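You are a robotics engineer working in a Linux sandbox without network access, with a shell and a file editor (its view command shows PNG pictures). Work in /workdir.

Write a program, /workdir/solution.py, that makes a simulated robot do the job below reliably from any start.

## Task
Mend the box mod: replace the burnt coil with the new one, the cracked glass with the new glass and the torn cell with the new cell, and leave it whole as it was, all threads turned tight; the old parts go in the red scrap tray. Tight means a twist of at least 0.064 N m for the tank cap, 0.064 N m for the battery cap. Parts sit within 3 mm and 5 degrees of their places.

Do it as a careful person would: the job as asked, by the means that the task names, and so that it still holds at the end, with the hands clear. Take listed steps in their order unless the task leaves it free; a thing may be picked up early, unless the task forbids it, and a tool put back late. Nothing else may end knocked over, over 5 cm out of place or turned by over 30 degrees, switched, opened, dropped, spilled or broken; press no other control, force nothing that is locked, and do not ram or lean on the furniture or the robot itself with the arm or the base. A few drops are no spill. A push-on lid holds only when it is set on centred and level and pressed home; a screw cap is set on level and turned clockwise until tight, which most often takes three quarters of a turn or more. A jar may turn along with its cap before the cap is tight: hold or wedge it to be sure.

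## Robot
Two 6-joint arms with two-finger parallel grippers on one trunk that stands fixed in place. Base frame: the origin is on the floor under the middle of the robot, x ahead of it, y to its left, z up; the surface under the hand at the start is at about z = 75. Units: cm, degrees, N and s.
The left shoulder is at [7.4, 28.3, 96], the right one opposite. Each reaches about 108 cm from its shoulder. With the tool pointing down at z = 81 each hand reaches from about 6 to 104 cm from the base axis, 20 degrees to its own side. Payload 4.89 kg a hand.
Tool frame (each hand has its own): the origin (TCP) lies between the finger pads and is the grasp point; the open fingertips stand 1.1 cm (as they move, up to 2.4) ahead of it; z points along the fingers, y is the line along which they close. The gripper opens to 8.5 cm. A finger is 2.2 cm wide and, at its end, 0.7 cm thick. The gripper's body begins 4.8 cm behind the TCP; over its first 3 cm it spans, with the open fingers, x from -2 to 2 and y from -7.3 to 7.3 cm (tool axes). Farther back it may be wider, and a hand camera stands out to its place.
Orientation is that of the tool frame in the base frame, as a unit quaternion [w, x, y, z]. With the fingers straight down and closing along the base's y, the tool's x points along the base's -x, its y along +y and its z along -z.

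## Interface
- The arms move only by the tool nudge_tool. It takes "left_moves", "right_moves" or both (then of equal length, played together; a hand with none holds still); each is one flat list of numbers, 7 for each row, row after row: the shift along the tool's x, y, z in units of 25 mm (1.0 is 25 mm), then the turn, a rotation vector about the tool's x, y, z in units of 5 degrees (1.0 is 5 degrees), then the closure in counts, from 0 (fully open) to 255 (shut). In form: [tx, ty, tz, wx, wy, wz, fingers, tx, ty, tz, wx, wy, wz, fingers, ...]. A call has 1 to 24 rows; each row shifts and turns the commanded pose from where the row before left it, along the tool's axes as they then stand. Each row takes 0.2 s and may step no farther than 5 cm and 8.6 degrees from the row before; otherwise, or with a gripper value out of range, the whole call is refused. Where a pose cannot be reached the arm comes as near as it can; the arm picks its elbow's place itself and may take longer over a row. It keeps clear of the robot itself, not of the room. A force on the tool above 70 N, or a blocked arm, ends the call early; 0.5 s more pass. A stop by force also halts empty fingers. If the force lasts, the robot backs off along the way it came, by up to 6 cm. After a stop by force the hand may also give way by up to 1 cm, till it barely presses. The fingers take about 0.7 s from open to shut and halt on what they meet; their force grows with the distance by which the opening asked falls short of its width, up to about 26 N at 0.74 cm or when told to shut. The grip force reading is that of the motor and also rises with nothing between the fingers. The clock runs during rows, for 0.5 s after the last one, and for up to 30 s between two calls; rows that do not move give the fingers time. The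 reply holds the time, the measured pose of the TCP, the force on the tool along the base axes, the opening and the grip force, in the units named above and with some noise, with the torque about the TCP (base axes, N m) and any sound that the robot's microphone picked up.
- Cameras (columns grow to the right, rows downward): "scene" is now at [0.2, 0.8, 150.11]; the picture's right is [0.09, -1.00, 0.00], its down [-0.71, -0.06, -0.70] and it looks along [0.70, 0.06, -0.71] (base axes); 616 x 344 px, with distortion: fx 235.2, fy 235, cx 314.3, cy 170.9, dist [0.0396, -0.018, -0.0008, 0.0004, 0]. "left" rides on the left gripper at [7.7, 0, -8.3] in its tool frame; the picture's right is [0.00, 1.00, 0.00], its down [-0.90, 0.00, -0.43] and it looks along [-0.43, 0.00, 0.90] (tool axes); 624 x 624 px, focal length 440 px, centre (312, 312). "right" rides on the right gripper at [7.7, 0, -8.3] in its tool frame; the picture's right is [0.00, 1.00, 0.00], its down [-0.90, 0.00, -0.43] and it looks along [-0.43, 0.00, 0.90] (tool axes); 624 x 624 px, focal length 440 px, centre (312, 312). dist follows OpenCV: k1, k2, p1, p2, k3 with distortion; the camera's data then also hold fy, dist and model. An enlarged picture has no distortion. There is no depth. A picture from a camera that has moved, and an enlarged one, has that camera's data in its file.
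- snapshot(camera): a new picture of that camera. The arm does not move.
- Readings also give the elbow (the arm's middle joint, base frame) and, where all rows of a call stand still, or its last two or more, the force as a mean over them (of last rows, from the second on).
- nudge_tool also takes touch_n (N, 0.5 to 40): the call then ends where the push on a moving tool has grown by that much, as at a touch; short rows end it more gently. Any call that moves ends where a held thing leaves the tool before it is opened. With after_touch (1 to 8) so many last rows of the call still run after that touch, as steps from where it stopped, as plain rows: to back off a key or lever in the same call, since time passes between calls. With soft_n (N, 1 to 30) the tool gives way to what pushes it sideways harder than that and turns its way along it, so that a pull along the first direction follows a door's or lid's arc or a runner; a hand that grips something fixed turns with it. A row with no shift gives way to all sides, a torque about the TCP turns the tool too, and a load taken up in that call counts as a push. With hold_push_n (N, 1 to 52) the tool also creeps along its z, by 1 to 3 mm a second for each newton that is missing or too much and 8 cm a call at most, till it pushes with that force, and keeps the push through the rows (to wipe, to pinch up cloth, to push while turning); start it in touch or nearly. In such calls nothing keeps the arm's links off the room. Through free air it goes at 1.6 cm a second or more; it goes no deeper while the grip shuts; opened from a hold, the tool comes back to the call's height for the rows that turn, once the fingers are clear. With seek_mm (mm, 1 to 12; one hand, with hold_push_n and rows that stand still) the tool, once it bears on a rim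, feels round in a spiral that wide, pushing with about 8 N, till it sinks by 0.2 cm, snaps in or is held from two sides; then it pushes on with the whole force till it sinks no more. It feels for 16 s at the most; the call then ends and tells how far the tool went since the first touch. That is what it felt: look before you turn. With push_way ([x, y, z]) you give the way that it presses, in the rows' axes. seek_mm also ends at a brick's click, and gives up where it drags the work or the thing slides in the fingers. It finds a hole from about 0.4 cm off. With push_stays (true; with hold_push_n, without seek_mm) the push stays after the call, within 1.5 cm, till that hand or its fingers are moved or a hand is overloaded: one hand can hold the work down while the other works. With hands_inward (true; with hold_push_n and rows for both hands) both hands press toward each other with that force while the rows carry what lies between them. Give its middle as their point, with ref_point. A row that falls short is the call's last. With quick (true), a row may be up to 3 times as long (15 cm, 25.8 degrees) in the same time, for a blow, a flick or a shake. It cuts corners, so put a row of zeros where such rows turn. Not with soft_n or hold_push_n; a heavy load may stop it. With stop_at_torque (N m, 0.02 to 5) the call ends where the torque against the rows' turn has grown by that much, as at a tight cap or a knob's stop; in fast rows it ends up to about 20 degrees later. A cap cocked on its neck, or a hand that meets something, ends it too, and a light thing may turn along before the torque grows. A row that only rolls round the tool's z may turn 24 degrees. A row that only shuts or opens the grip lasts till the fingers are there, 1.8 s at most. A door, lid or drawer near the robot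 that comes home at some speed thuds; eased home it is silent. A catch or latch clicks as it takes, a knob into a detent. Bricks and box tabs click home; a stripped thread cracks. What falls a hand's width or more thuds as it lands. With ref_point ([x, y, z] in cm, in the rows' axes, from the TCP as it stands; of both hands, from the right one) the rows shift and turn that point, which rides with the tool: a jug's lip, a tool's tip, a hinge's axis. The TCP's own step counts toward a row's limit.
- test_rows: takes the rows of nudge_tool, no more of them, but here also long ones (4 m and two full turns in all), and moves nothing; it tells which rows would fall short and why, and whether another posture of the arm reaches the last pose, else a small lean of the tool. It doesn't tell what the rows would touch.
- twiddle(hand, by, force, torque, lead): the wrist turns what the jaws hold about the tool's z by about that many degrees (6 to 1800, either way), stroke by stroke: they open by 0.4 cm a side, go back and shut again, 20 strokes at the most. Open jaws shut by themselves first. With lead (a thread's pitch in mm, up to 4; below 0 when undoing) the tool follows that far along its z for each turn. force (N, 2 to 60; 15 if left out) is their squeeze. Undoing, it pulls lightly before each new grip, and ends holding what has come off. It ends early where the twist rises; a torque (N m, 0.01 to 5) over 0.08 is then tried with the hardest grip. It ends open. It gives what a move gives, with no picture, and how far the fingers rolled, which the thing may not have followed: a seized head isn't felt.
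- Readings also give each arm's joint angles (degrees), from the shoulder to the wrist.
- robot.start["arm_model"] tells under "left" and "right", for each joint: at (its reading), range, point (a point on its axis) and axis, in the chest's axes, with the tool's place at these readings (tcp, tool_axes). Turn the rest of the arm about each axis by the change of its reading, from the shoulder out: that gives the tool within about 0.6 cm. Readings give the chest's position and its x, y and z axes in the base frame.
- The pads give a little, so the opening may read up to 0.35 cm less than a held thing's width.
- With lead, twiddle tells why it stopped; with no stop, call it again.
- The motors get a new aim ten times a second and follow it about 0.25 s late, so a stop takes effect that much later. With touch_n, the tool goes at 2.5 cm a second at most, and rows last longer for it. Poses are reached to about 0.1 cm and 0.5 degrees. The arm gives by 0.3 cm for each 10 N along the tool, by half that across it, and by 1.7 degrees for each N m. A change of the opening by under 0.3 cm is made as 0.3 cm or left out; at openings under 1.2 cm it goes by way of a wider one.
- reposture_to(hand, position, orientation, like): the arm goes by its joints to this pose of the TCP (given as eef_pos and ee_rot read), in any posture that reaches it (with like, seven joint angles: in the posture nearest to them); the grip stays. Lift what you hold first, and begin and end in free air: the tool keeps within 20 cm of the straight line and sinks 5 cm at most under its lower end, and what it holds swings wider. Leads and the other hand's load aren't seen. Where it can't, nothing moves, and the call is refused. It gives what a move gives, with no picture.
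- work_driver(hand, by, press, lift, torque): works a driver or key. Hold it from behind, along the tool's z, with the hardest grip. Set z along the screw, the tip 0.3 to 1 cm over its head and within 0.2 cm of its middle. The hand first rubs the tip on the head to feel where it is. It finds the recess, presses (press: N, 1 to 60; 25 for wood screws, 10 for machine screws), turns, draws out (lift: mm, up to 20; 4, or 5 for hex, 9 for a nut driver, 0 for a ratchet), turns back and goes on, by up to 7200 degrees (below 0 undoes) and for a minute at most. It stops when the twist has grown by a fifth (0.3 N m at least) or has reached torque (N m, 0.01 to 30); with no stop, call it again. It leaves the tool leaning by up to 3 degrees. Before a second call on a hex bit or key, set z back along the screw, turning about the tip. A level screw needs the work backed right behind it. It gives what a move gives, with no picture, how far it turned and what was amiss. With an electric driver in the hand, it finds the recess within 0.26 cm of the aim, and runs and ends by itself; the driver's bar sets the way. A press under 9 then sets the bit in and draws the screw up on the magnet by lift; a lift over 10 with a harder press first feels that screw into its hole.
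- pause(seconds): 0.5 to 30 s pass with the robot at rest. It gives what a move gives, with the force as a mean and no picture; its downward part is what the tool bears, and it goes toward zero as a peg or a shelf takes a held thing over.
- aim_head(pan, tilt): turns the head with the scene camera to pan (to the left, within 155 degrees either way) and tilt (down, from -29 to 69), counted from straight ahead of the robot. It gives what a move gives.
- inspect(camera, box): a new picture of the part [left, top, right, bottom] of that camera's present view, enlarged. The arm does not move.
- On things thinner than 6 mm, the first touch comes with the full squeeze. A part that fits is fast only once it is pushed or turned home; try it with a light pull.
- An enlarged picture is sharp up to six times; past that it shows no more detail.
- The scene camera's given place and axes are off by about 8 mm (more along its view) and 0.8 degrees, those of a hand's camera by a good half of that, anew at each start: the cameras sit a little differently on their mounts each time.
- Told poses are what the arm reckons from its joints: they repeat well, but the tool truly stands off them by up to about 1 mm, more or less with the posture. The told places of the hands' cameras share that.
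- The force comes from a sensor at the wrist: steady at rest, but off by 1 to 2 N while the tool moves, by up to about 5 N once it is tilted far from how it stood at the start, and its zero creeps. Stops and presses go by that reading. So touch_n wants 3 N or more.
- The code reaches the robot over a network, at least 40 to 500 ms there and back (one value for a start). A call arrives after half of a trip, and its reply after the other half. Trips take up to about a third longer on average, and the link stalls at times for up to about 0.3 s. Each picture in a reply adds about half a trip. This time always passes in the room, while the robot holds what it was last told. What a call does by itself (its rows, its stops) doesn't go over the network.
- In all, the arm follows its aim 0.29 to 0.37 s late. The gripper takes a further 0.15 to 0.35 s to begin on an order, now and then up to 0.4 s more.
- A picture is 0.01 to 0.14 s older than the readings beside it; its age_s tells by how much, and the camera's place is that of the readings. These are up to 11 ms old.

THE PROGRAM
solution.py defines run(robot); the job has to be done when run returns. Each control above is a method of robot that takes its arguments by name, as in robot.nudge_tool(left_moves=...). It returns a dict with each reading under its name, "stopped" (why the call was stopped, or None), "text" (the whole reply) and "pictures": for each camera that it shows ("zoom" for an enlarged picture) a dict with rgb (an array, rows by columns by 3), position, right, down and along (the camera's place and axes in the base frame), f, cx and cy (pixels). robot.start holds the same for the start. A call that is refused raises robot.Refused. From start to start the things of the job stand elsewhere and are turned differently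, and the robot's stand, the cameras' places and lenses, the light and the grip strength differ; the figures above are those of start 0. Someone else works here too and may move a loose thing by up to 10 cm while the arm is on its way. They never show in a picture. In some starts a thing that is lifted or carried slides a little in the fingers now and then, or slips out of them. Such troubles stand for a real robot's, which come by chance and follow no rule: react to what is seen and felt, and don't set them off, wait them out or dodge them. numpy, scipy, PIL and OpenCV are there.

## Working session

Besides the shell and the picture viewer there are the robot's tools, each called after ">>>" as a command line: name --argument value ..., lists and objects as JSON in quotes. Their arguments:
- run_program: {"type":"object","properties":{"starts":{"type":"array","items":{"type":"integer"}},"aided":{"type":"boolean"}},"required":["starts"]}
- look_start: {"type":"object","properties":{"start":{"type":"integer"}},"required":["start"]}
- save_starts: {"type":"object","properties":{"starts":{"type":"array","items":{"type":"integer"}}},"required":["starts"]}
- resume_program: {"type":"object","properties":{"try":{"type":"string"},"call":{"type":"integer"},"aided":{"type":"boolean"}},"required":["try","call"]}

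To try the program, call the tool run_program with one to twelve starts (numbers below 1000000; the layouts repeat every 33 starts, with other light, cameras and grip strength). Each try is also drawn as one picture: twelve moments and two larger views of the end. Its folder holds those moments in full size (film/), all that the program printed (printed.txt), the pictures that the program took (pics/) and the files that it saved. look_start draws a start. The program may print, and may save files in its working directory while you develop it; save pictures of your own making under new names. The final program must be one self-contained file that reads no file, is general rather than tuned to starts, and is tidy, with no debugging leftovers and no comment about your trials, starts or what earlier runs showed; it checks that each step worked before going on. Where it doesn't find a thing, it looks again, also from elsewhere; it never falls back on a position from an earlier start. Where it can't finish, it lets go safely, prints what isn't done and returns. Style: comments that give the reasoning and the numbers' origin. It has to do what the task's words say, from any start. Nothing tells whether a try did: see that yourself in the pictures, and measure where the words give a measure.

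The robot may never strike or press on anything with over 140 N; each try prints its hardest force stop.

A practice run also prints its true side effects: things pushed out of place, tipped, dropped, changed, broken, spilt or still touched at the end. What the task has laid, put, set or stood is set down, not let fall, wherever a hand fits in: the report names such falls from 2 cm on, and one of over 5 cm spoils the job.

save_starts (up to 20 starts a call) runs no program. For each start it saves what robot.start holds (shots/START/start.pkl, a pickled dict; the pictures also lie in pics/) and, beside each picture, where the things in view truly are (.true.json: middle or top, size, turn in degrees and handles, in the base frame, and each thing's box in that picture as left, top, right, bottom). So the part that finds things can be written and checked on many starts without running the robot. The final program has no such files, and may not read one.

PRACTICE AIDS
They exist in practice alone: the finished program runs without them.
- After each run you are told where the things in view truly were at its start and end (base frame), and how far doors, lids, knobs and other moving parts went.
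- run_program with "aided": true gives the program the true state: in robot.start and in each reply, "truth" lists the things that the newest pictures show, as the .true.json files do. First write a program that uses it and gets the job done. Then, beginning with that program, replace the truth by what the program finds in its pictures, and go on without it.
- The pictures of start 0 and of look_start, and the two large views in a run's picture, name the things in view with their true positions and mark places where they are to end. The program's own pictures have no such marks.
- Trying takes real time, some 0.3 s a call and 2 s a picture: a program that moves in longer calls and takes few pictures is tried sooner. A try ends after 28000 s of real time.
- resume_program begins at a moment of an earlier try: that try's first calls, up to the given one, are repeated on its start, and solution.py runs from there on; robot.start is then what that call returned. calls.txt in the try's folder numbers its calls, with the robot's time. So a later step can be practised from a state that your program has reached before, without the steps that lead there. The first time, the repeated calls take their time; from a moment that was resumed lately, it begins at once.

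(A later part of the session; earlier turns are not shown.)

```bash
cd /workdir && cat src/30_arm.py src/40_things.py
```

```text
# ---------------------------------------------------------------- the arms

OPEN = 8.5
PAD = 1.1           # half the width of a finger
# The hand camera as told: at [7.7, 0, -8.3], tipped by 25.5 degrees toward the fingers.
TOLD_MOUNT = Pose((7.68, 0, -8.31), turn(Y, -25.5) @ turn(Z, 90))


def tip_ahead(opening):
    """How far the fingertips stand ahead of the TCP; they swing on links of 5.7 cm."""
    return np.sqrt(5.7 ** 2 - (opening / 2 - 0.61) ** 2) - 3.28


def gripper(pose, opening, whole=True):
    """The gripper as blocks: pads, the fingers' backs and links, then body, camera and wrist."""
    tip, gap, blocks = tip_ahead(opening), opening / 2, []
    for side in (-1, 1):
        blocks += [Box(pose, (-PAD, side * gap, tip - 3.75), (PAD, side * (gap + 0.7), tip)),
                   Box(pose, (-0.75, side * gap, tip - 3.75), (0.75, side * (gap + 1.4), tip - 0.6)),
                   Box(pose, (-1.4, side * gap, tip - 6), (1.4, side * (gap + 2.4), tip - 3.75))]
    if whole:
        blocks += [Box(pose, (-2, -7.3, -10), (2, 7.3, -4.8)),
                   Box(pose, (2, -3, -12), (8.5, 3, -7.6)),
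                   Drum(pose, -28, -8, 4.5)]
    return blocks


def open_pads(eye):
    """Edges of the wide open pads: 0.66 thick, with a dark lining of 0.155 and corners of radius 0.5."""
    gap, tip, root, corner = 4.255, 1.105, -2.4, 0.5
    hub = np.array([PAD - corner, 0, tip - corner])
    way = (hub - eye) * [1, 0, 1]
    crest = hub + corner * turn(Y, np.degrees(np.arccos(-corner / np.linalg.norm(way)))) @ unit(way)
    one = np.concatenate([line((PAD, gap + 0.657, root), (PAD, gap + 0.657, hub[2]), 8),
                          line((PAD, gap + 0.155, root), (PAD, gap + 0.155, hub[2]), 6),
                          line((-PAD, gap, root), (-PAD, gap, hub[2] - 0.1), 8),
                          line((-0.5, gap, tip), (0.5, gap, tip), 4),
                          line(crest + (gap + 0.15) * Y, crest + (gap + 0.55) * Y, 2)])
    return np.concatenate([one, one * [1, -1, 1]])


class Arm:
    def __init__(self, robot, name, readings):
        self.robot, self.name, self.readings = robot, name, readings
        self.side = 1 if name == "left" else -1
        self.shoulder = np.array([6.0, 42.0 * self.side, 96.0])     # on the first joint's axis
        self.mount = TOLD_MOUNT
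        self.asked = OPEN
        self.heard = ""
        self.part = None        # what the fingers hold

    # Readings: both arms share the newest reply.

    def read(self, what):
        return np.array(self.readings[f"{self.name}_{what}"], float)

    @property
    def pose(self):
        return Pose(self.read("eef_pos"), Rotation.from_quat(np.roll(self.read("ee_rot"), -1)).as_matrix())

    @property
    def opening(self):
        return float(self.read("grip_width"))

    def note(self, reply):
        self.readings.update(reply)
        self.heard += "".join(row for row in reply["text"].splitlines() if row.startswith("heard"))
        return reply

    def rest(self):
        """Lets the arm come to rest; returns the upward force on the tool and the clockwise twist that it gives."""
        self.note(self.robot.pause(seconds=0.6))
        return self.read("contact_force")[2], self.read("ft_torque")[2]

    # Reach, with the lengths of robot.start["arm_model"]: the wrist's centre is 24.2 behind the
    # TCP, 13.4 beside the arm's plane and 10 past the end of two links of 42.5 and 39.2.

    def wrist(self, pose):
        """The centres of the last three joints, from the hand back to the forearm's end."""
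        centre = pose.p - 24.2 * pose.z
        out = centre - self.shoulder
        across = heading(bearing(out) + 90 + self.side * np.degrees(np.arcsin(min(1, 13.4 / flat(out)))))
        back = centre - 10 * unit(np.cross(pose.z, across))
        return np.array([centre, back, back + 13.4 * self.side * across])

    def posture(self, pose):
        """Distance from the shoulder to the forearm's end, and the last joint's angle."""
        centre, back, end = self.wrist(pose)
        ahead = unit(centre - back)
        return np.linalg.norm(end - self.shoulder), bearing([-pose.x @ ahead, pose.x @ np.cross(ahead, pose.z)])

    def reaches(self, pose):
        stretch, roll = self.posture(pose)
        return 25 < stretch < 81.3 and abs(roll) < 168

    def drawn_in(self, pose):
        """The pose, drawn level toward the shoulder until the arm reaches it."""
        inward = unit((self.shoulder - pose.p) * [1, 1, 0])
        for _ in range(200):
            if self.posture(pose)[0] > 81.0:
                pose = pose.shifted(0.3 * inward)
            else:
                break
        return pose

    # Moves.

    def path(self, start, goal, step=4.0):
        """Poses along a straight line; the roll goes the way round that the last joint allows."""
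        tilt = swing(start.z, goal.z)
        twist = bearing((turn(tilt, 1) @ start.R).T @ goal.x)
        twist += 360 * round((self.posture(goal)[1] - self.posture(start)[1] - twist) / 360)
        count = int(max(np.linalg.norm(goal.p - start.p) / step, np.hypot(np.linalg.norm(tilt), twist) / 8)) + 1
        return [Pose(start.p + t * (goal.p - start.p), turn(tilt, t) @ start.R @ turn(Z, twist * t))
                for t in np.arange(1, count + 1) / count]

    def rows(self, rows, **stops):
        """Plays rows of shift (cm) and turn (degrees) in the tool's axes; tells whether they were cut short."""
        closure = float(np.clip(255 * (1 - self.asked / OPEN), 0, 255))
        rows = [[*np.divide(row[:3], 2.5), *np.divide(row[3:], 5), closure] for row in rows]
        for first in range(0, len(rows), 24):
            moves = [float(value) for row in rows[first:first + 24] for value in row]
            if self.note(self.robot.nudge_tool(**{self.name + "_moves": moves}, **stops))["stopped"]:
                return True
        return False

    def follow(self, poses, **stops):
        steps = [a.inverse() @ b for a, b in zip([self.pose] + poses, poses)]
        return self.rows([[*s.p, *Rotation.from_matrix(s.R).as_rotvec(degrees=True)] for s in steps], **stops)

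    def move(self, *goals, step=4.0, **stops):
        poses = [self.pose]
        for goal in goals:
            poses += self.path(poses[-1], goal, step)
        return self.follow(poses[1:], **stops)

    def settle(self, goal, within=0.03):
        """Corrects the pose; the joints ignore very small steps, so each comes with a 2 mm hop."""
        for hop in (0.2, 0, 0.2, 0):
            if flat(self.pose.p - goal.p) < within and angle_between(self.pose.z, goal.z) < 0.4:
                break
            self.move(goal.raised(hop))

    def fingers(self, opening):
        self.asked = opening
        self.rows([[0] * 6])

    # The hand's camera.

    def picture(self, box):
        return self.robot.inspect(camera=self.name, box=[int(v) for v in box])["pictures"]["zoom"]

    def view(self, point, radius):
        """An enlarged picture of what lies within radius of a point."""
        self.rest()
        q = (self.pose @ self.mount).inverse() @ point
        half = np.clip(440 * radius / q[2], 52, 312)
        centre = np.clip(312 + 440 * q[:2] / q[2], half, 624 - half)
        picture = self.picture(np.r_[centre - half, centre + half])
        # The picture's axes are told with more digits than the tool's quaternion.
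        axes = np.array([picture["right"], picture["down"], picture["along"]]).T @ TOLD_MOUNT.R.T
        tool = Pose(self.pose.p, Rotation.from_matrix(axes).as_matrix())
        view = View(picture, tool @ self.mount, gripper(tool, self.opening, whole=False))
        view.tool = tool
        return view

    def calibrate(self):
        """Finds how the camera really sits (up to 1 cm off the told place) from its view of the open pads."""
        self.rest()
        views = [View(self.picture(box), TOLD_MOUNT) for box in ((0, 340, 260, 600), (364, 340, 624, 600))]
        shifts = grid(*[np.arange(-1.4, 1.41, 0.1)] * 3)
        pieces = open_pads(TOLD_MOUNT.p)[::2, ::4]
        score = sum(view.contrast(pieces[half] + shifts[:, None, None], 4).sum(1)
                    for view, half in zip(views, (pieces[:, 0, 1] < 0, pieces[:, 0, 1] > 0)))
        pads, found = fit_edges(views, open_pads, Pose(shifts[np.argmax(score)]), [0.3] * 3 + [1] * 3,
                                (0.1, 0.08, 0.05, 0.03, 0.02, 0.02))
        self.mount = pads.inverse() @ TOLD_MOUNT
        return found


# ---------------------------------------------------------------- the things and how to find them

def ramp(value, low, high):
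    return np.clip((value - low) / (high - low), 0, 1)


def colour_map(view, name, grown=0):
    """How much each pixel has of a colour (0 to 1), spread outward by `grown` pixels.

    Colours are log ratios against green, counted from the bright grey of table and mat,
    which takes out shade and the camera's colour cast."""
    if "tints" not in view.cache:
        logs = np.log(view.blurred(1.2) + 10)
        tints = np.dstack([logs[..., 0] - logs[..., 1], logs[..., 2] - logs[..., 1], logs[..., 1]])
        grey = tints[np.abs(tints[..., :2]).max(-1) < 0.35]
        if len(grey) > 500:
            tints -= np.median(grey[grey[:, 2] >= np.percentile(grey[:, 2], 60)], 0)
        view.cache["tints"] = cv2.split(tints)
    if name not in view.cache:
        red, blue, light = view.cache["tints"]
        view.cache[name] = np.float32({
            "red": lambda: ramp(np.minimum(red, red + 1.5 * blue), 0.15, 0.55),
            "orange": lambda: ramp(np.minimum(1.5 * red, -blue), 0.08, 0.35) * ramp(light + red, -1.0, -0.6),
            "dark": lambda: ramp(-light - np.maximum(0, np.maximum(red, blue)), 0.6, 1.2),
            "green": lambda: ramp(np.minimum(-red, -blue), 0.1, 0.4),
            "teal": lambda: ramp(-red - 1.2 * np.abs(blue), 0.15, 0.5),
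            "blue": lambda: ramp(np.minimum(blue, -3 * red), 0.25, 0.45),
            "black": lambda: ramp(-light, 0.9, 1.6) * ramp(np.maximum(np.abs(red), np.abs(blue)), 0.5, 0.3),
            # The holder's deep blue pales at its edges, so its neighbourhood doesn't count.
            "pale blue": lambda: (ramp(-red, 0.02, 0.14) * ramp(blue, -0.04, 0.02) * ramp(light, -1.1, -0.7)
                                  * ramp(cv2.dilate(blue, np.ones((7, 7))), 0.44, 0.32)),
        }[name]())
    if (name, grown) not in view.cache:
        view.cache[name, grown] = cv2.dilate(view.cache[name], np.ones((2 * grown + 1,) * 2))
    return view.cache[name, grown]


def patches(view, colour, size, level):
    """Points on a level where a patch of a colour, about `size` in radius, stands out; with its strength."""
    share = cv2.resize(colour_map(view, colour), None, fx=0.25, fy=0.25, interpolation=cv2.INTER_AREA)
    points = view.on_level(4 * np.indices(share.shape)[::-1].transpose(1, 2, 0) + 1.5, level)
    share = share * ~hidden(points, view.camera.p, view.screens)
    sigma = 0.2 * size * view.scale(view.on_level(view.size / 2, level))
    strength = cv2.GaussianBlur(share, (0, 0), sigma) - 1.3 * cv2.GaussianBlur(share, (0, 0), 3 * sigma)
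    peaks = (strength > 0.002) & (strength == cv2.dilate(strength, np.ones((int(4 * sigma) | 1,) * 2)))
    return sorted(zip(strength[peaks], points[peaks]), key=lambda patch: -patch[0])


class Shape:
    """A turned part.  Its profile runs from bottom to top as (z, radius), z counted from its middle;
    a colour after a corner is that of the band from there to the next corner."""

    def __init__(self, profile, hollow=False):
        self.profile, self.hollow = profile, hollow
        self.bands = [(a[0], a[1], b[0], b[1], a[2] if len(a) > 2 else None) for a, b in zip(profile, profile[1:])]
        self.half = max(corner[0] for corner in profile)
        self.radius = max(corner[1] for corner in profile)
        self.colour = next((band[4] for band in self.bands if band[4]), None)

    def solids(self, pose):
        rising = [band for band in self.bands if band[2] > band[0]]
        runs = [(radius, list(run)) for radius, run in itertools.groupby(rising, lambda band: min(band[1], band[3]))]
        return [Drum(pose, run[0][0], run[-1][2], radius) for radius, run in runs]

    def unhidden(self, points, eye):
        return ~hidden(points, eye, [] if self.hollow else self.solids(Pose()))

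    def edges(self, eye):
        pieces = [circle(z, r, int(6 + 10 * r)) for z, r, *_ in self.profile if r > 0]
        for z0, r0, z1, r1, _ in self.bands:
            if z1 - z0 > 0.45 and flat(eye) > 2 * r0:
                for side in (-1, 1):
                    out = heading(bearing(eye) + side * np.degrees(np.arccos(r0 / flat(eye))))
                    pieces.append(line(r0 * out + z0 * Z, r1 * out + z1 * Z, int((z1 - z0) / 0.4) + 1))
        pieces = np.concatenate(pieces)
        return pieces[self.unhidden(pieces, eye).all(1)]

    def paint(self, eye):
        """Spots on the bands of the main colour that face an eye."""
        spots = []
        for z0, r0, z1, r1, colour in self.bands:
            if colour == self.colour:
                count = int(np.hypot(z1 - z0, r1 - r0) / 0.5) + 1
                for t in (np.arange(count) + 0.5) / count:
                    ring = circle(z0 + t * (z1 - z0), r0 + t * (r1 - r0), 4).reshape(-1, 3)
                    normal = unit((z1 - z0) * unit(ring * [1, 1, 0]) + (r0 - r1) * Z)
                    spots.append(ring[(normal * unit(eye - ring)).sum(1) > 0.2])
        spots = np.concatenate(spots)
        return spots[self.unhidden(spots, eye)]


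def coil_shape(body, ring):
    return Shape([(-1.3, 0), (-1.3, 0.5), (-1.2, 0.6, body), (-1.0, 0.6, ring), (-0.87, 0.6, body),
                  (0.95, 0.6, ring), (1.08, 0.6, body), (1.2, 0.6), (1.3, 0.5), (1.3, 0.3), (1.3, 0)])


def glass_shape(tint):
    return Shape([(-1.4, 1.05, tint), (-1.4, 1.25, tint), (1.4, 1.25, tint), (1.4, 1.05)], hollow=True)


def cell_shape(sleeve):
    return Shape([(-3.25, 0), (-3.25, 0.9, sleeve), (2.02, 0.9), (3.15, 0.9), (3.15, 0.34), (3.25, 0.34), (3.25, 0)])


class Block:
    """A box by its sides and the heights of its foot and top.  Its edges are those of the top,
    short of the corners by `rounding`."""

    hollow = False

    def __init__(self, depth, width, low, high, colour=None, rounding=0.0):
        self.x, self.y, self.low, self.high = depth / 2, width / 2, low, high
        self.colour, self.rounding = colour, rounding

    def solids(self, pose):
        return [Box(pose, (-self.x, -self.y, self.low), (self.x, self.y, self.high))]

    def covers(self, pose, point, margin):
        return bool((np.abs((pose.inverse() @ point)[:2]) < (self.x + margin, self.y + margin)).all())

    def edges(self, eye):
        x, y, z, short = self.x, self.y, self.high, self.rounding
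        half = np.concatenate([line((x, short - y, z), (x, y - short, z), int(2 * y)),
                               line((short - x, y, z), (x - short, y, z), int(2 * x))])
        return np.concatenate([half, half * [-1, -1, 1]])


class Tray(Block):
    WALL = 1.1          # the walls slope inward by this much

    def solids(self, pose):
        x, y = self.x, self.y
        return [Box(pose, side * np.array([*corner, 0]) + self.low * Z, (side * x, side * y, self.high))
                for side in (-1, 1) for corner in ((x - self.WALL, -y), (-x, y - self.WALL))]


class Assembly:
    """Shapes that are fitted as one; each is given with its pose in the whole."""

    colour = None

    def __init__(self, members, screens):
        self.members = members
        self.screens = screens + [solid for shape, at in members if not shape.hollow for solid in shape.solids(at)]

    def edges(self, eye):
        pieces = np.concatenate([at @ shape.edges(at.inverse() @ eye) for shape, at in self.members])
        return pieces[~hidden(pieces, eye, self.screens).any(1)]


# Sizes as measured in enlarged pictures.  Blocks count their heights from the table; the mat adds 0.3.
MAT = 0.3
CRADLE = Block(9, 13, MAT, 3.7)
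BODY = Block(3, 6.8, 1.1, 8.3)
HOLDER = Block(6, 15, MAT, 1.7, "blue")
TRAY = Tray(11, 15, MAT, 2.8, "red", rounding=1.5)
TRAY_FLOOR = 0.7
TANK_BASE = Shape([(-0.8, 1.25), (0.4, 1.25), (0.4, 1.02), (0.8, 1.02), (0.8, 0.63)])
COLLAR = Shape([(-0.2, 1.15), (0.2, 1.15), (0.2, 0.98)])
TANK_CAP = Shape([(-1.9, 0), (-1.9, 0.7), (-1.1, 0.7), (-1.1, 1.0), (-0.7, 1.0), (-0.7, 1.25), (0.57, 1.25),
                  (0.75, 1.1), (0.75, 0.75, "black"), (1.92, 0.63, "black"), (1.92, 0.39, "black"), (1.92, 0)])
BATTERY_CAP = Shape([(-1.15, 0, "black"), (-1.15, 1.35, "black"), (1.05, 1.35, "black"), (1.15, 1.25, "black"),
                     (1.15, 0)])


def likeness(views, shape, pose, blur, shifts=np.zeros((1, 3)), turns=np.eye(3)[None]):
    """How well the pictures show the shape, by edges and by colour (each 0 to 1), at each
    of many small changes of a pose; blur is in cm."""
    edges, paint = [], []
    for view in views:
        def placed(points):
            return np.einsum("nij,mj->nmi", turns @ pose.R, points.reshape(-1, 3)) + (pose.p + shifts)[:, None]
        pieces = view.visible(shape.edges, pose)[:, ::2]
        spots = view.visible(lambda eye: shape.paint(eye)[:, None], pose) if shape.colour else []
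        if len(pieces):
            points = placed(pieces)
            edges.append(view.contrast(points.reshape(len(points), *pieces.shape), blur * view.scale(pose.p)))
        if len(spots):
            colour = colour_map(view, shape.colour, int(0.8 * blur * view.scale(pose.p)))
            paint.append(view.sample(colour, view.project(placed(spots)))[..., 0])
    return tuple(np.hstack(found).mean(1) if found else np.zeros(len(shifts)) for found in (edges, paint))


def polish(views, shape, pose, spread, tilt):
    """Improves a pose by ever narrower scatters of trials; returns its score and the pose."""
    scatter = np.random.default_rng(1)
    for size in (1, 0.7, 0.5, 0.3, 0.2):
        steps = scatter.normal(size=(200, 5)) * size * np.r_[np.ones(3) * spread, tilt, tilt]
        turns = Rotation.from_rotvec(steps[:, 3:] @ pose.R.T[:2], degrees=True).as_matrix()
        score = sum(likeness(views, shape, pose, 0.02 + 0.05 * size, steps[:, :3], turns))
        step = steps[np.argsort(score)[-6:]].mean(0)
        pose = Pose(pose.p + step[:3], turn(step[3:] @ pose.R.T[:2], 1) @ pose.R)
    return score.max(), pose


def search(views, shape, around, spread, levels):
    """The best pose for a shape that stands or lies on one of the levels, near a point."""
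    rests = [(np.eye(3), shape.half), (FLIP.R, shape.half)]
    rests += [(turn(Z, yaw) @ turn(Y, 90), shape.radius) for yaw in range(0, 360, 15)]
    steps = np.arange(-spread, spread + 0.01, 0.2)
    shifts, trials = grid(steps, steps, [0]), []
    for level, (R, height) in itertools.product(levels, rests):
        pose = Pose((around[0], around[1], level + height), R)
        score = sum(likeness(views, shape, pose, 0.09, shifts))
        trials.append((score.max(), pose.shifted(shifts[np.argmax(score)])))
    trials.sort(key=lambda trial: -trial[0])
    pose = max((polish(views, shape, pose, 0.13, 5) for _, pose in trials[:4]), key=lambda trial: trial[0])[1]
    ways_up = [fit_edges(views, shape.edges, way, (0.1, 0.1, 0.1, 4, 4, 0), (0.08, 0.05, 0.04, 0.03), way.R)
               for way in (pose, pose @ FLIP)]
    return max(ways_up, key=lambda fit: fit[1] + likeness(views, shape, fit[0], 0.02)[1][0])


def ports_show(views, pose, height=0.43, size=0.22):
    """How clearly a coil's round ports show on its upper half: they mark the end that belongs up.

    Glints run the whole length of the metal, so only a port's two ends along the axis count."""
    across = np.linspace(-0.1, 0.1, PIECE)
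    arc = np.sqrt(size ** 2 - across ** 2)
    heights = height + np.array([arc + 0.035, arc - 0.035, 0.035 - arc, -0.035 - arc])
    port = np.stack(np.broadcast_arrays(np.sqrt(0.6 ** 2 - across ** 2), across, heights), -1)
    total = 0
    for view in views:
        facing = bearing(pose.inverse() @ view.camera.p)
        trials = np.array([port @ turn(Z, facing + a).T + z * Z
                           for a, z in grid(np.arange(-55, 56, 5), np.arange(-0.06, 0.07, 0.02))])
        light = view.sample(view.blurred(0.9), view.project(pose @ trials)).mean(-1)
        steps = np.hstack([light[:, 1] - light[:, 0], light[:, 2] - light[:, 3]])
        total += max(np.percentile(steps, 25, axis=1).max(), np.percentile(-steps, 25, axis=1).max())
    return total / len(views)
```

```bash
cd /workdir && cat src/50_bench.py src/60_looking.py
```

```text
# ---------------------------------------------------------------- what is known of the bench

TANK, BATTERY = 1.9, -1.9       # the two stations along the mod's y
PATIENCE = 3600                 # s; three times what the job takes
LOOKOUT = 17.0                  # over the table, the fingertips clear the whole mod (14.9)


def endwise(held):
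    """Whether the jaws close on a part's two ends."""
    return abs(held.z[1]) > 0.7


class Part:
    """A loose part.  It is on the mod (seated), in a hand (arm, held) or was last seen at `pose`."""

    def __init__(self, name, shape, station, height, depth, way_out, seated=False):
        self.name, self.shape, self.seated = name, shape, seated
        self.home = Pose((0, station, height))      # its middle, in the mod's axes
        self.depth = depth                          # how far the fingertips reach down from its top
        self.way_out = way_out                      # how far it has to rise to be clear of the mod
        self.width = 2 * shape.radius
        self.pose = self.arm = self.held = None
        self.last_place = None                      # where to begin looking once it is lost
        self.undone = 0                             # of a cap: degrees turned back from tight

    def span(self, held):
        """Its size between the jaws."""
        return 2 * self.shape.half if endwise(held) else self.width

    def lose(self, place):
        if self.arm:
            self.arm.part = None
        self.pose = self.arm = self.held = None
        self.seated, self.last_place = False, np.array(place)


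class Bench:
    def __init__(self, robot):
        self.robot = robot
        readings = dict(robot.start)
        self.arms = [Arm(robot, name, readings) for name in ("left", "right")]
        self.table = 75.0       # as told; measured again on the mod
        self.mod = None
        self.blocks = {}        # holder and tray, with their poses
        self.tank_cap = Part("tank cap", TANK_CAP, TANK, 13.0, 2.5, 1.2, seated=True)
        self.battery_cap = Part("battery cap", BATTERY_CAP, BATTERY, 9.45, 1.5, 1.8, seated=True)
        coil, glass, cell = (TANK, 10.2, 1.25, 1.0), (TANK, 10.9, 1.6, 2.0), (BATTERY, 6.85, 1.2, 5.1)
        self.old_coil = Part("burnt coil", coil_shape("dark", None), *coil, seated=True)
        self.old_glass = Part("cracked glass", glass_shape("orange"), *glass, seated=True)
        self.old_cell = Part("torn cell", cell_shape("orange"), *cell, seated=True)
        self.new_coil = Part("new coil", coil_shape(None, "red"), *coil)
        self.new_glass = Part("new glass", glass_shape("pale blue"), *glass)
        self.new_cell = Part("new cell", cell_shape("green"), *cell)
        self.caps = [self.tank_cap, self.battery_cap]
        self.parts = self.caps + [self.old_coil, self.old_glass, self.old_cell,
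                                  self.new_coil, self.new_glass, self.new_cell]

    def check_time(self):
        if self.arms[0].readings["time_s"] > PATIENCE:
            raise Trouble("the job takes too long")

    def place_of(self, part):
        return part.arm.pose @ part.held if part.arm else self.mod @ part.home if part.seated else part.pose

    def mod_members(self):
        fixed = [(CRADLE, Pose()), (TANK_BASE, Pose((0, TANK, 9.1))), (COLLAR, Pose((0, BATTERY, 8.5)))]
        return fixed + [(part.shape, part.home) for part in self.parts if part.seated and not part.arm]

    def things(self):
        """All that stands on the table, as (shape, pose)."""
        found = list(self.blocks.items()) + [(part.shape, part.pose) for part in self.parts if part.pose]
        if self.mod:
            found += [(shape, self.mod @ at) for shape, at in [(BODY, Pose())] + self.mod_members()]
        return found

    def solids(self, without=()):
        return [solid for shape, pose in self.things() if shape not in without for solid in shape.solids(pose)]

    def screens(self, arm, tool, without=()):
        """What may stand between a hand's camera and the thing it looks at."""
        things = self.things() + ([(arm.part.shape, tool @ arm.part.held)] if arm.part else [])
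        return gripper(tool, arm.opening, whole=False) + [
            solid for shape, pose in things if shape not in without and not shape.hollow for solid in shape.solids(pose)]

    def levels(self, point):
        """The heights on which a thing near this point may rest."""
        tops = [TRAY_FLOOR if shape is TRAY else shape.high for shape, pose in self.things()
                if isinstance(shape, Block) and shape.covers(pose, point, 1.5)]
        return [self.table + top for top in [MAT / 2] + tops]

    # Getting about.

    def outline(self, arm, opening=None):
        """Points on a hand and its load, in the tool's axes."""
        solids = gripper(Pose(), arm.opening if opening is None else opening)
        if arm.part:
            solids += arm.part.shape.solids(arm.part.held)
        return np.concatenate([solid.points(0.75 if solid.half.max() < 3 else 1.5) for solid in solids])

    def lifted(self, arm, pose, outline, height):
        """The pose with nothing lower than `height` over the table, drawn in as far as the reach asks."""
        return arm.drawn_in(pose.raised(max(0, self.table + height - (pose @ outline)[:, 2].min())))

    def travel(self, arm, goal):
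        """Up, across and down; high enough for any loose part (8.2, a cell on the holder) and for the mod."""
        for other in self.arms:
            if other is not arm:
                self.park(other)
        self.fly(arm, goal)

    def fly(self, arm, goal):
        outline, solids = self.outline(arm), self.solids()
        for height in (9.5, 12, 14.5, LOOKOUT + 0.5, LOOKOUT + 3):
            up, over = (self.lifted(arm, pose, outline, height) for pose in (arm.pose, goal))
            if all(clearance(pose @ outline, solids) > 1.5 for pose in arm.path(up, over, 2.0)):
                break
        for route in ((up, over, goal), (goal,)):
            stopped = arm.move(*route)
            self.check_grip(arm)
            if stopped:
                raise Mishap(f"the {arm.name} hand was stopped on its way")
            if np.linalg.norm(arm.pose.p - goal.p) < 0.6 and angle_between(arm.pose.x, goal.x) < 3:
                return
        raise Mishap(f"the {arm.name} hand did not get to its place")

    def park(self, arm):
        """Back beside the trunk, clear of the other arm and of the head camera's view."""
        spot = Pose((44, 50 * arm.side, self.table + 28), downward(0))
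        if np.linalg.norm(arm.pose.p - spot.p) > 2:
            self.fly(arm, spot)

    def check_grip(self, arm):
        """Empty fingers go on to the opening asked, and bear no force there.  A light hold is made firmer."""
        part = arm.part
        if part and arm.read("grasp_force") < 10 and arm.asked > part.span(part.held) - 0.5:
            arm.fingers(arm.asked - 0.35)
        if part and (arm.opening < 0.6 or arm.read("grasp_force") < 5):
            part.lose(self.place_of(part).p)
            raise Mishap(f"the {part.name} is not in the fingers")


# ---------------------------------------------------------------- looking

def spiral(centre, spacing, rings):
    """The centre, then rings of points about `spacing` apart round it."""
    return [centre + spacing * ring * heading(angle)
            for ring in range(rings + 1) for angle in np.linspace(0, 360, max(1, 6 * ring), endpoint=False)]


def slide_onto(views, shape, pose, spread, blur):
    """The level shift of a pose, within `spread`, that the pictures bear out best."""
    steps = np.arange(-spread, spread + 0.01, 2 * blur)
    shifts = grid(steps, steps, [0])
    score = sum(likeness(views, shape, pose, blur, shifts)) - 0.02 * np.linalg.norm(shifts, axis=1)
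    return pose.shifted(shifts[np.argmax(score)])


def shows(views, shape, pose, found):
    """Whether a fit is the part: it has to find nearly half of its edges, and some of its colour."""
    return found > 0.45 and likeness(views, shape, pose, 0.03)[1][0] > 0.15


class Lookout(Bench):
    def glance(self, arm, point, radius, subject=()):
        """A picture from where the hand is; what is known to stand in the way is noted with it."""
        view = arm.view(point, radius)
        view.arm, view.screens = arm, self.screens(arm, view.tool, subject)
        return view

    def look(self, point, radius, subject=(), beside=None):
        """A picture from above, by the arm and from the side that show the point best.

        With `beside`, the same arm looks from 30 degrees or more beside that view, which gives depth."""
        self.check_time()
        probes = point + np.r_[circle(0, 0.7 * radius, 1)[0], np.zeros((2, 3))]
        busy = [beside.arm] if beside else [arm for arm in self.arms if arm.part]
        options = []
        for arm in busy or self.arms:
            outline = self.outline(arm)
            for yaw in range(-150, 151, 15):
                # The point comes to lie a little ahead of the fingers, in the middle of the picture.
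                over = Pose(point - 3.3 * heading(yaw), downward(yaw))
                pose = self.lifted(arm, over, outline, max(LOOKOUT, 2 * radius))
                camera = pose @ arm.mount
                seen = camera.inverse() @ probes
                seen = (np.abs(seen[:, :2]) < 0.68 * seen[:, 2:]).all(1)
                seen &= ~hidden(probes, camera.p, self.screens(arm, pose, subject))
                cost = (30 * (1 - seen.mean()) + abs(yaw) / 60 + flat(pose.p - over.p) / 3
                        + np.linalg.norm(arm.pose.p - pose.p) / 25 + np.linalg.norm(arm.pose.x - pose.x))
                if beside:
                    cost += max(0, 30 - angle_between(camera.p - point, beside.camera.p - point))
                if arm.reaches(pose):
                    options.append((cost, arm, pose))
        _, arm, pose = min(options, key=lambda option: option[0])
        self.travel(arm, pose)
        if not arm.part and arm.asked < OPEN:
            arm.fingers(OPEN)
        return self.glance(arm, point, radius, subject)

    def look_twice(self, point, radius, subject):
        first = self.look(point, radius, subject)
        return [first, self.look(point, radius, subject, first)]

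    def overview(self, pan):
        """The head camera's picture of the table at arm's length; good to about 4 cm."""
        for arm in self.arms:
            self.park(arm)
        self.arms[0].note(self.robot.aim_head(pan=pan, tilt=42))
        picture = self.robot.inspect(camera="scene", box=[188, 104, 428, 240])["pictures"]["zoom"]
        axes = np.array([picture["right"], picture["down"], picture["along"]]).T
        return View(picture, Pose(picture["position"], axes))

    def calibrate(self, arm, x):
        """Both pads have to show against a plain ground: the bare table in front of the work."""
        for side, yaw in ((35, 90), (20, 90), (30, 135)):
            self.travel(arm, Pose((x, side * arm.side, self.table + 19), downward(yaw * arm.side)))
            if arm.calibrate() > 0.75:
                return
        raise Trouble(f"the {arm.name} camera does not make out its fingers")

    def survey(self):
        """Finds the mod by its teal body, and beside it the holder, the tray and the new parts."""
        calibrated = False
        for pan in (0, 30, -30):
            scene = self.overview(pan)
            # The card behind the work shows teal too, but out of the arms' reach.
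            for rough in [p for _, p in patches(scene, "teal", 2.5, self.table + 6.5) if flat(p) < 105][:2]:
                for arm in [] if calibrated else self.arms:
                    self.calibrate(arm, rough[0] - 19)
                calibrated = True
                if self.find_mod(rough):
                    for block in (TRAY, HOLDER):
                        near = [p for _, p in patches(scene, block.colour, 4.5, self.table + 1.5) if flat(p - rough) < 38]
                        self.find_block(block, (near or [rough])[0])
                    for part in (self.new_cell, self.new_glass, self.new_coil):
                        part.lose(self.blocks[HOLDER].p)
                        self.find(part)
                    return
        raise Trouble("the mod was not found")

    # The mod.

    def mod_model(self):
        model = Assembly(self.mod_members(), BODY.solids(Pose()))
        return model, [BODY] + [shape for shape, _ in model.members]

    def find_mod(self, rough):
        model, subject = self.mod_model()
        for _, body in patches(self.look(rough, 12, subject), "teal", 2.5, self.table + 6.5)[:1]:
            views = self.look_twice(body + 2.5 * Z, 7, subject)
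            for yaw in sorted(range(-176, 181, 8), key=abs):
                mod = slide_onto(views, model, Pose(body - 6.5 * Z, turn(Z, yaw)), 2.6, 0.1)
                mod, found = fit_edges(views, model.edges, mod, (0.3, 0.3, 0.3, 0, 0, 3), (0.4, 0.2, 0.1, 0.06, 0.04))
                if found > 0.4:
                    self.mod, self.table = mod, mod.p[2]
                    return True
        return False

    def check_mod(self, view):
        """Measures the mod again from close by, which also takes out the arm's own error in that posture."""
        model, subject = self.mod_model()
        view.screens = self.screens(view.arm, view.tool, subject)
        mod = slide_onto([view], model, self.mod, 0.3, 0.04)
        mod, found = fit_edges([view], model.edges, mod, (0.1, 0.1, 0, 0, 0, 0.5), (0.08, 0.05, 0.04, 0.03))
        if found > 0.25:
            self.mod = mod
            return
        if not any(self.find_mod(point + 6.5 * Z) for point in spiral(self.mod.p, 12, 1)):
            raise Trouble("the mod was lost from sight")
        raise Mishap("the mod was not where it had been")

    # Holder and tray.

    def fit_block(self, block, view, pose):
        pose, found = fit_edges([view], block.edges, pose, (0.5, 0.5, 0, 0, 0, 4), (0.7, 0.4, 0.2, 0.1))
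        inner = (pose @ (view.visible(block.edges, pose) * (0.93, 0.93, 1))).reshape(-1, 3)
        if found < 0.5 or view.sample(colour_map(view, block.colour), view.project(inner)).mean() < 0.6:
            return False
        for part in self.parts:
            if block in self.blocks and part.pose and block.covers(self.blocks[block], part.pose.p, 0):
                if flat(pose.p - self.blocks[block].p) > 0.6:
                    part.pose = pose @ self.blocks[block].inverse() @ part.pose
        self.blocks[block] = pose
        return True

    def find_block(self, block, around):
        """Takes the rectangle round the largest patch of its colour, and fits its top edges from there."""
        for point in spiral(np.array([around[0], around[1], self.table + 1.5]), 14, 2):
            for _ in range(3):
                view = self.look(point, 12, [block])
                mask = np.uint8(colour_map(view, block.colour) > 0.5)
                outlines = cv2.findContours(mask, cv2.RETR_EXTERNAL, cv2.CHAIN_APPROX_NONE)[0]
                outline = max(outlines, key=cv2.contourArea, default=None)
                if outline is None or cv2.contourArea(outline) < 10 * view.scale(point) ** 2:
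                    break
                rim = view.on_level(outline[:, 0], self.table + block.high)
                middle, sides, yaw = cv2.minAreaRect(np.float32(rim[:, :2]))
                yaw += 90 * (sides[0] > sides[1])
                if block in self.blocks and self.blocks[block].x @ heading(yaw) < 0:
                    yaw += 180
                pose = Pose((*middle, self.table), turn(Z, yaw))
                if np.abs(np.sort(sides) - (2 * block.x, 2 * block.y)).max() < 1.5 and self.fit_block(block, view, pose):
                    return
                point = pose.p + 1.5 * Z
        raise Trouble(f"the {'scrap tray' if block is TRAY else 'parts holder'} was not found")

    # Loose parts.

    def note_pose(self, part, pose):
        """Glass has no top; a tilt of under 3 degrees is the fit's, as the part rests on a flat."""
        if part.shape.hollow and pose.z[2] < 0:
            pose = pose @ FLIP
        resting = np.sign(pose.z[2]) * Z if abs(pose.z[2]) > 0.7 else pose.z * (1, 1, 0)
        if angle_between(pose.z, resting) < 3:
            pose = Pose(pose.p, turn(swing(pose.z, resting), 1) @ pose.R)
        part.pose = pose

    def identify(self, part, point):
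        """Looks closely at a place from two sides; tells whether the part is there."""
        shape = part.shape
        views = self.look_twice(point, shape.half + 2.5, [shape])
        point = min([p for _, p in patches(views[0], shape.colour, 1.3, point[2])] or [point], key=lambda p: flat(p - point))
        pose, found = search(views, shape, point, 1.6, self.levels(point))
        if not shows(views, shape, pose, found):
            return False
        if part is self.new_coil and ports_show(views, pose @ FLIP) > ports_show(views, pose):
            pose = pose @ FLIP
        self.note_pose(part, pose)
        return True

    def find(self, part):
        """Searches outward from where the part was last, trying each patch of its colour."""
        if flat(part.last_place - self.mod @ part.home.p) < 3 and self.height_on_mod(part) < 0.5:
            part.seated = True
            return
        tried = [other.pose.p for other in self.parts if other.pose]
        for tile in spiral(np.array([*part.last_place[:2], self.table + 1.5]), 15, 2):
            view = self.look(tile, 12)
            if part.shape.colour == TRAY.colour:
                view.screens += Block.solids(TRAY, self.blocks[TRAY])
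            for _, point in patches(view, part.shape.colour, 1.3, self.table + 2)[:3]:
                if all(flat(point - other) > 1.5 for other in tried):
                    if self.identify(part, point):
                        return
                    tried.append(point)
        raise Trouble(f"the {part.name} was not found")

    def height_on_mod(self, part, arm=None):
        """How far a part stands over its place on the mod; endless if it doesn't show there."""
        shape, top = part.shape, self.mod @ part.home.p + part.shape.half * Z
        view = self.glance(arm, top, 4) if arm else self.look(top, 5)
        self.check_mod(view)
        view.screens = self.screens(view.arm, view.tool, [shape])
        pose, shifts = self.mod @ part.home, grid([0], [0], np.arange(-0.2, 0.9, 0.04))
        pose = pose.shifted(shifts[np.argmax(sum(likeness([view], shape, pose, 0.03, shifts)))])
        pose, found = fit_edges([view], shape.edges, pose, (0.02, 0.02, 0.05, 0, 0, 0), (0.06, 0.04, 0.03))
        return pose.p[2] - (self.mod @ part.home.p)[2] if shows([view], shape, pose, found) else np.inf

    def check_part(self, part, arm=None):
        """A look from above, at the height where the part is known to rest."""
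        shape, pose = part.shape, part.pose
        subject = pose.p, shape.half + 2, [shape]
        view = self.glance(arm, *subject) if arm else self.look(*subject)
        pose = slide_onto([view], shape, pose, 0.8, 0.05)
        pose, found = fit_edges([view], shape.edges, pose, (0.1, 0.1, 0.02, 1, 1, 3 * flat(pose.z)), (0.1, 0.06, 0.04, 0.03))
        if not shows([view], shape, pose, found):
            part.lose(part.pose.p)
            raise Mishap(f"the {part.name} is not where it was")
        self.note_pose(part, pose)

    def check_hold(self, part, view):
        """Measures how a part sits in the fingers: it can slide along the pads and swing between them."""
        view.screens = gripper(view.tool, part.arm.opening, whole=False)
        tool, pose = view.tool, view.tool @ part.held
        trials = grid(np.arange(-0.4, 0.41, 0.1), np.arange(-0.3, 1.5, 0.1), np.arange(-30, 31, 5))
        shifts = trials[:, :1] * tool.x + trials[:, 1:2] * tool.z
        turns = Rotation.from_rotvec(trials[:, 2:] * tool.y, degrees=True).as_matrix()
        score = sum(likeness([view], part.shape, pose, 0.05, shifts, turns))
        best = np.argmax(score - 0.15 * np.tanh(np.linalg.norm(trials / (0.5, 1, 20), axis=1)))
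        pose = Pose(pose.p + shifts[best], turns[best] @ pose.R)
        pose, found = fit_edges([view], part.shape.edges, pose, (0.05, 0, 0.05, 0, 2, 0), (0.08, 0.05, 0.04, 0.03), tool.R)
        if found > 0.25:
            part.held = tool.inverse() @ pose
```

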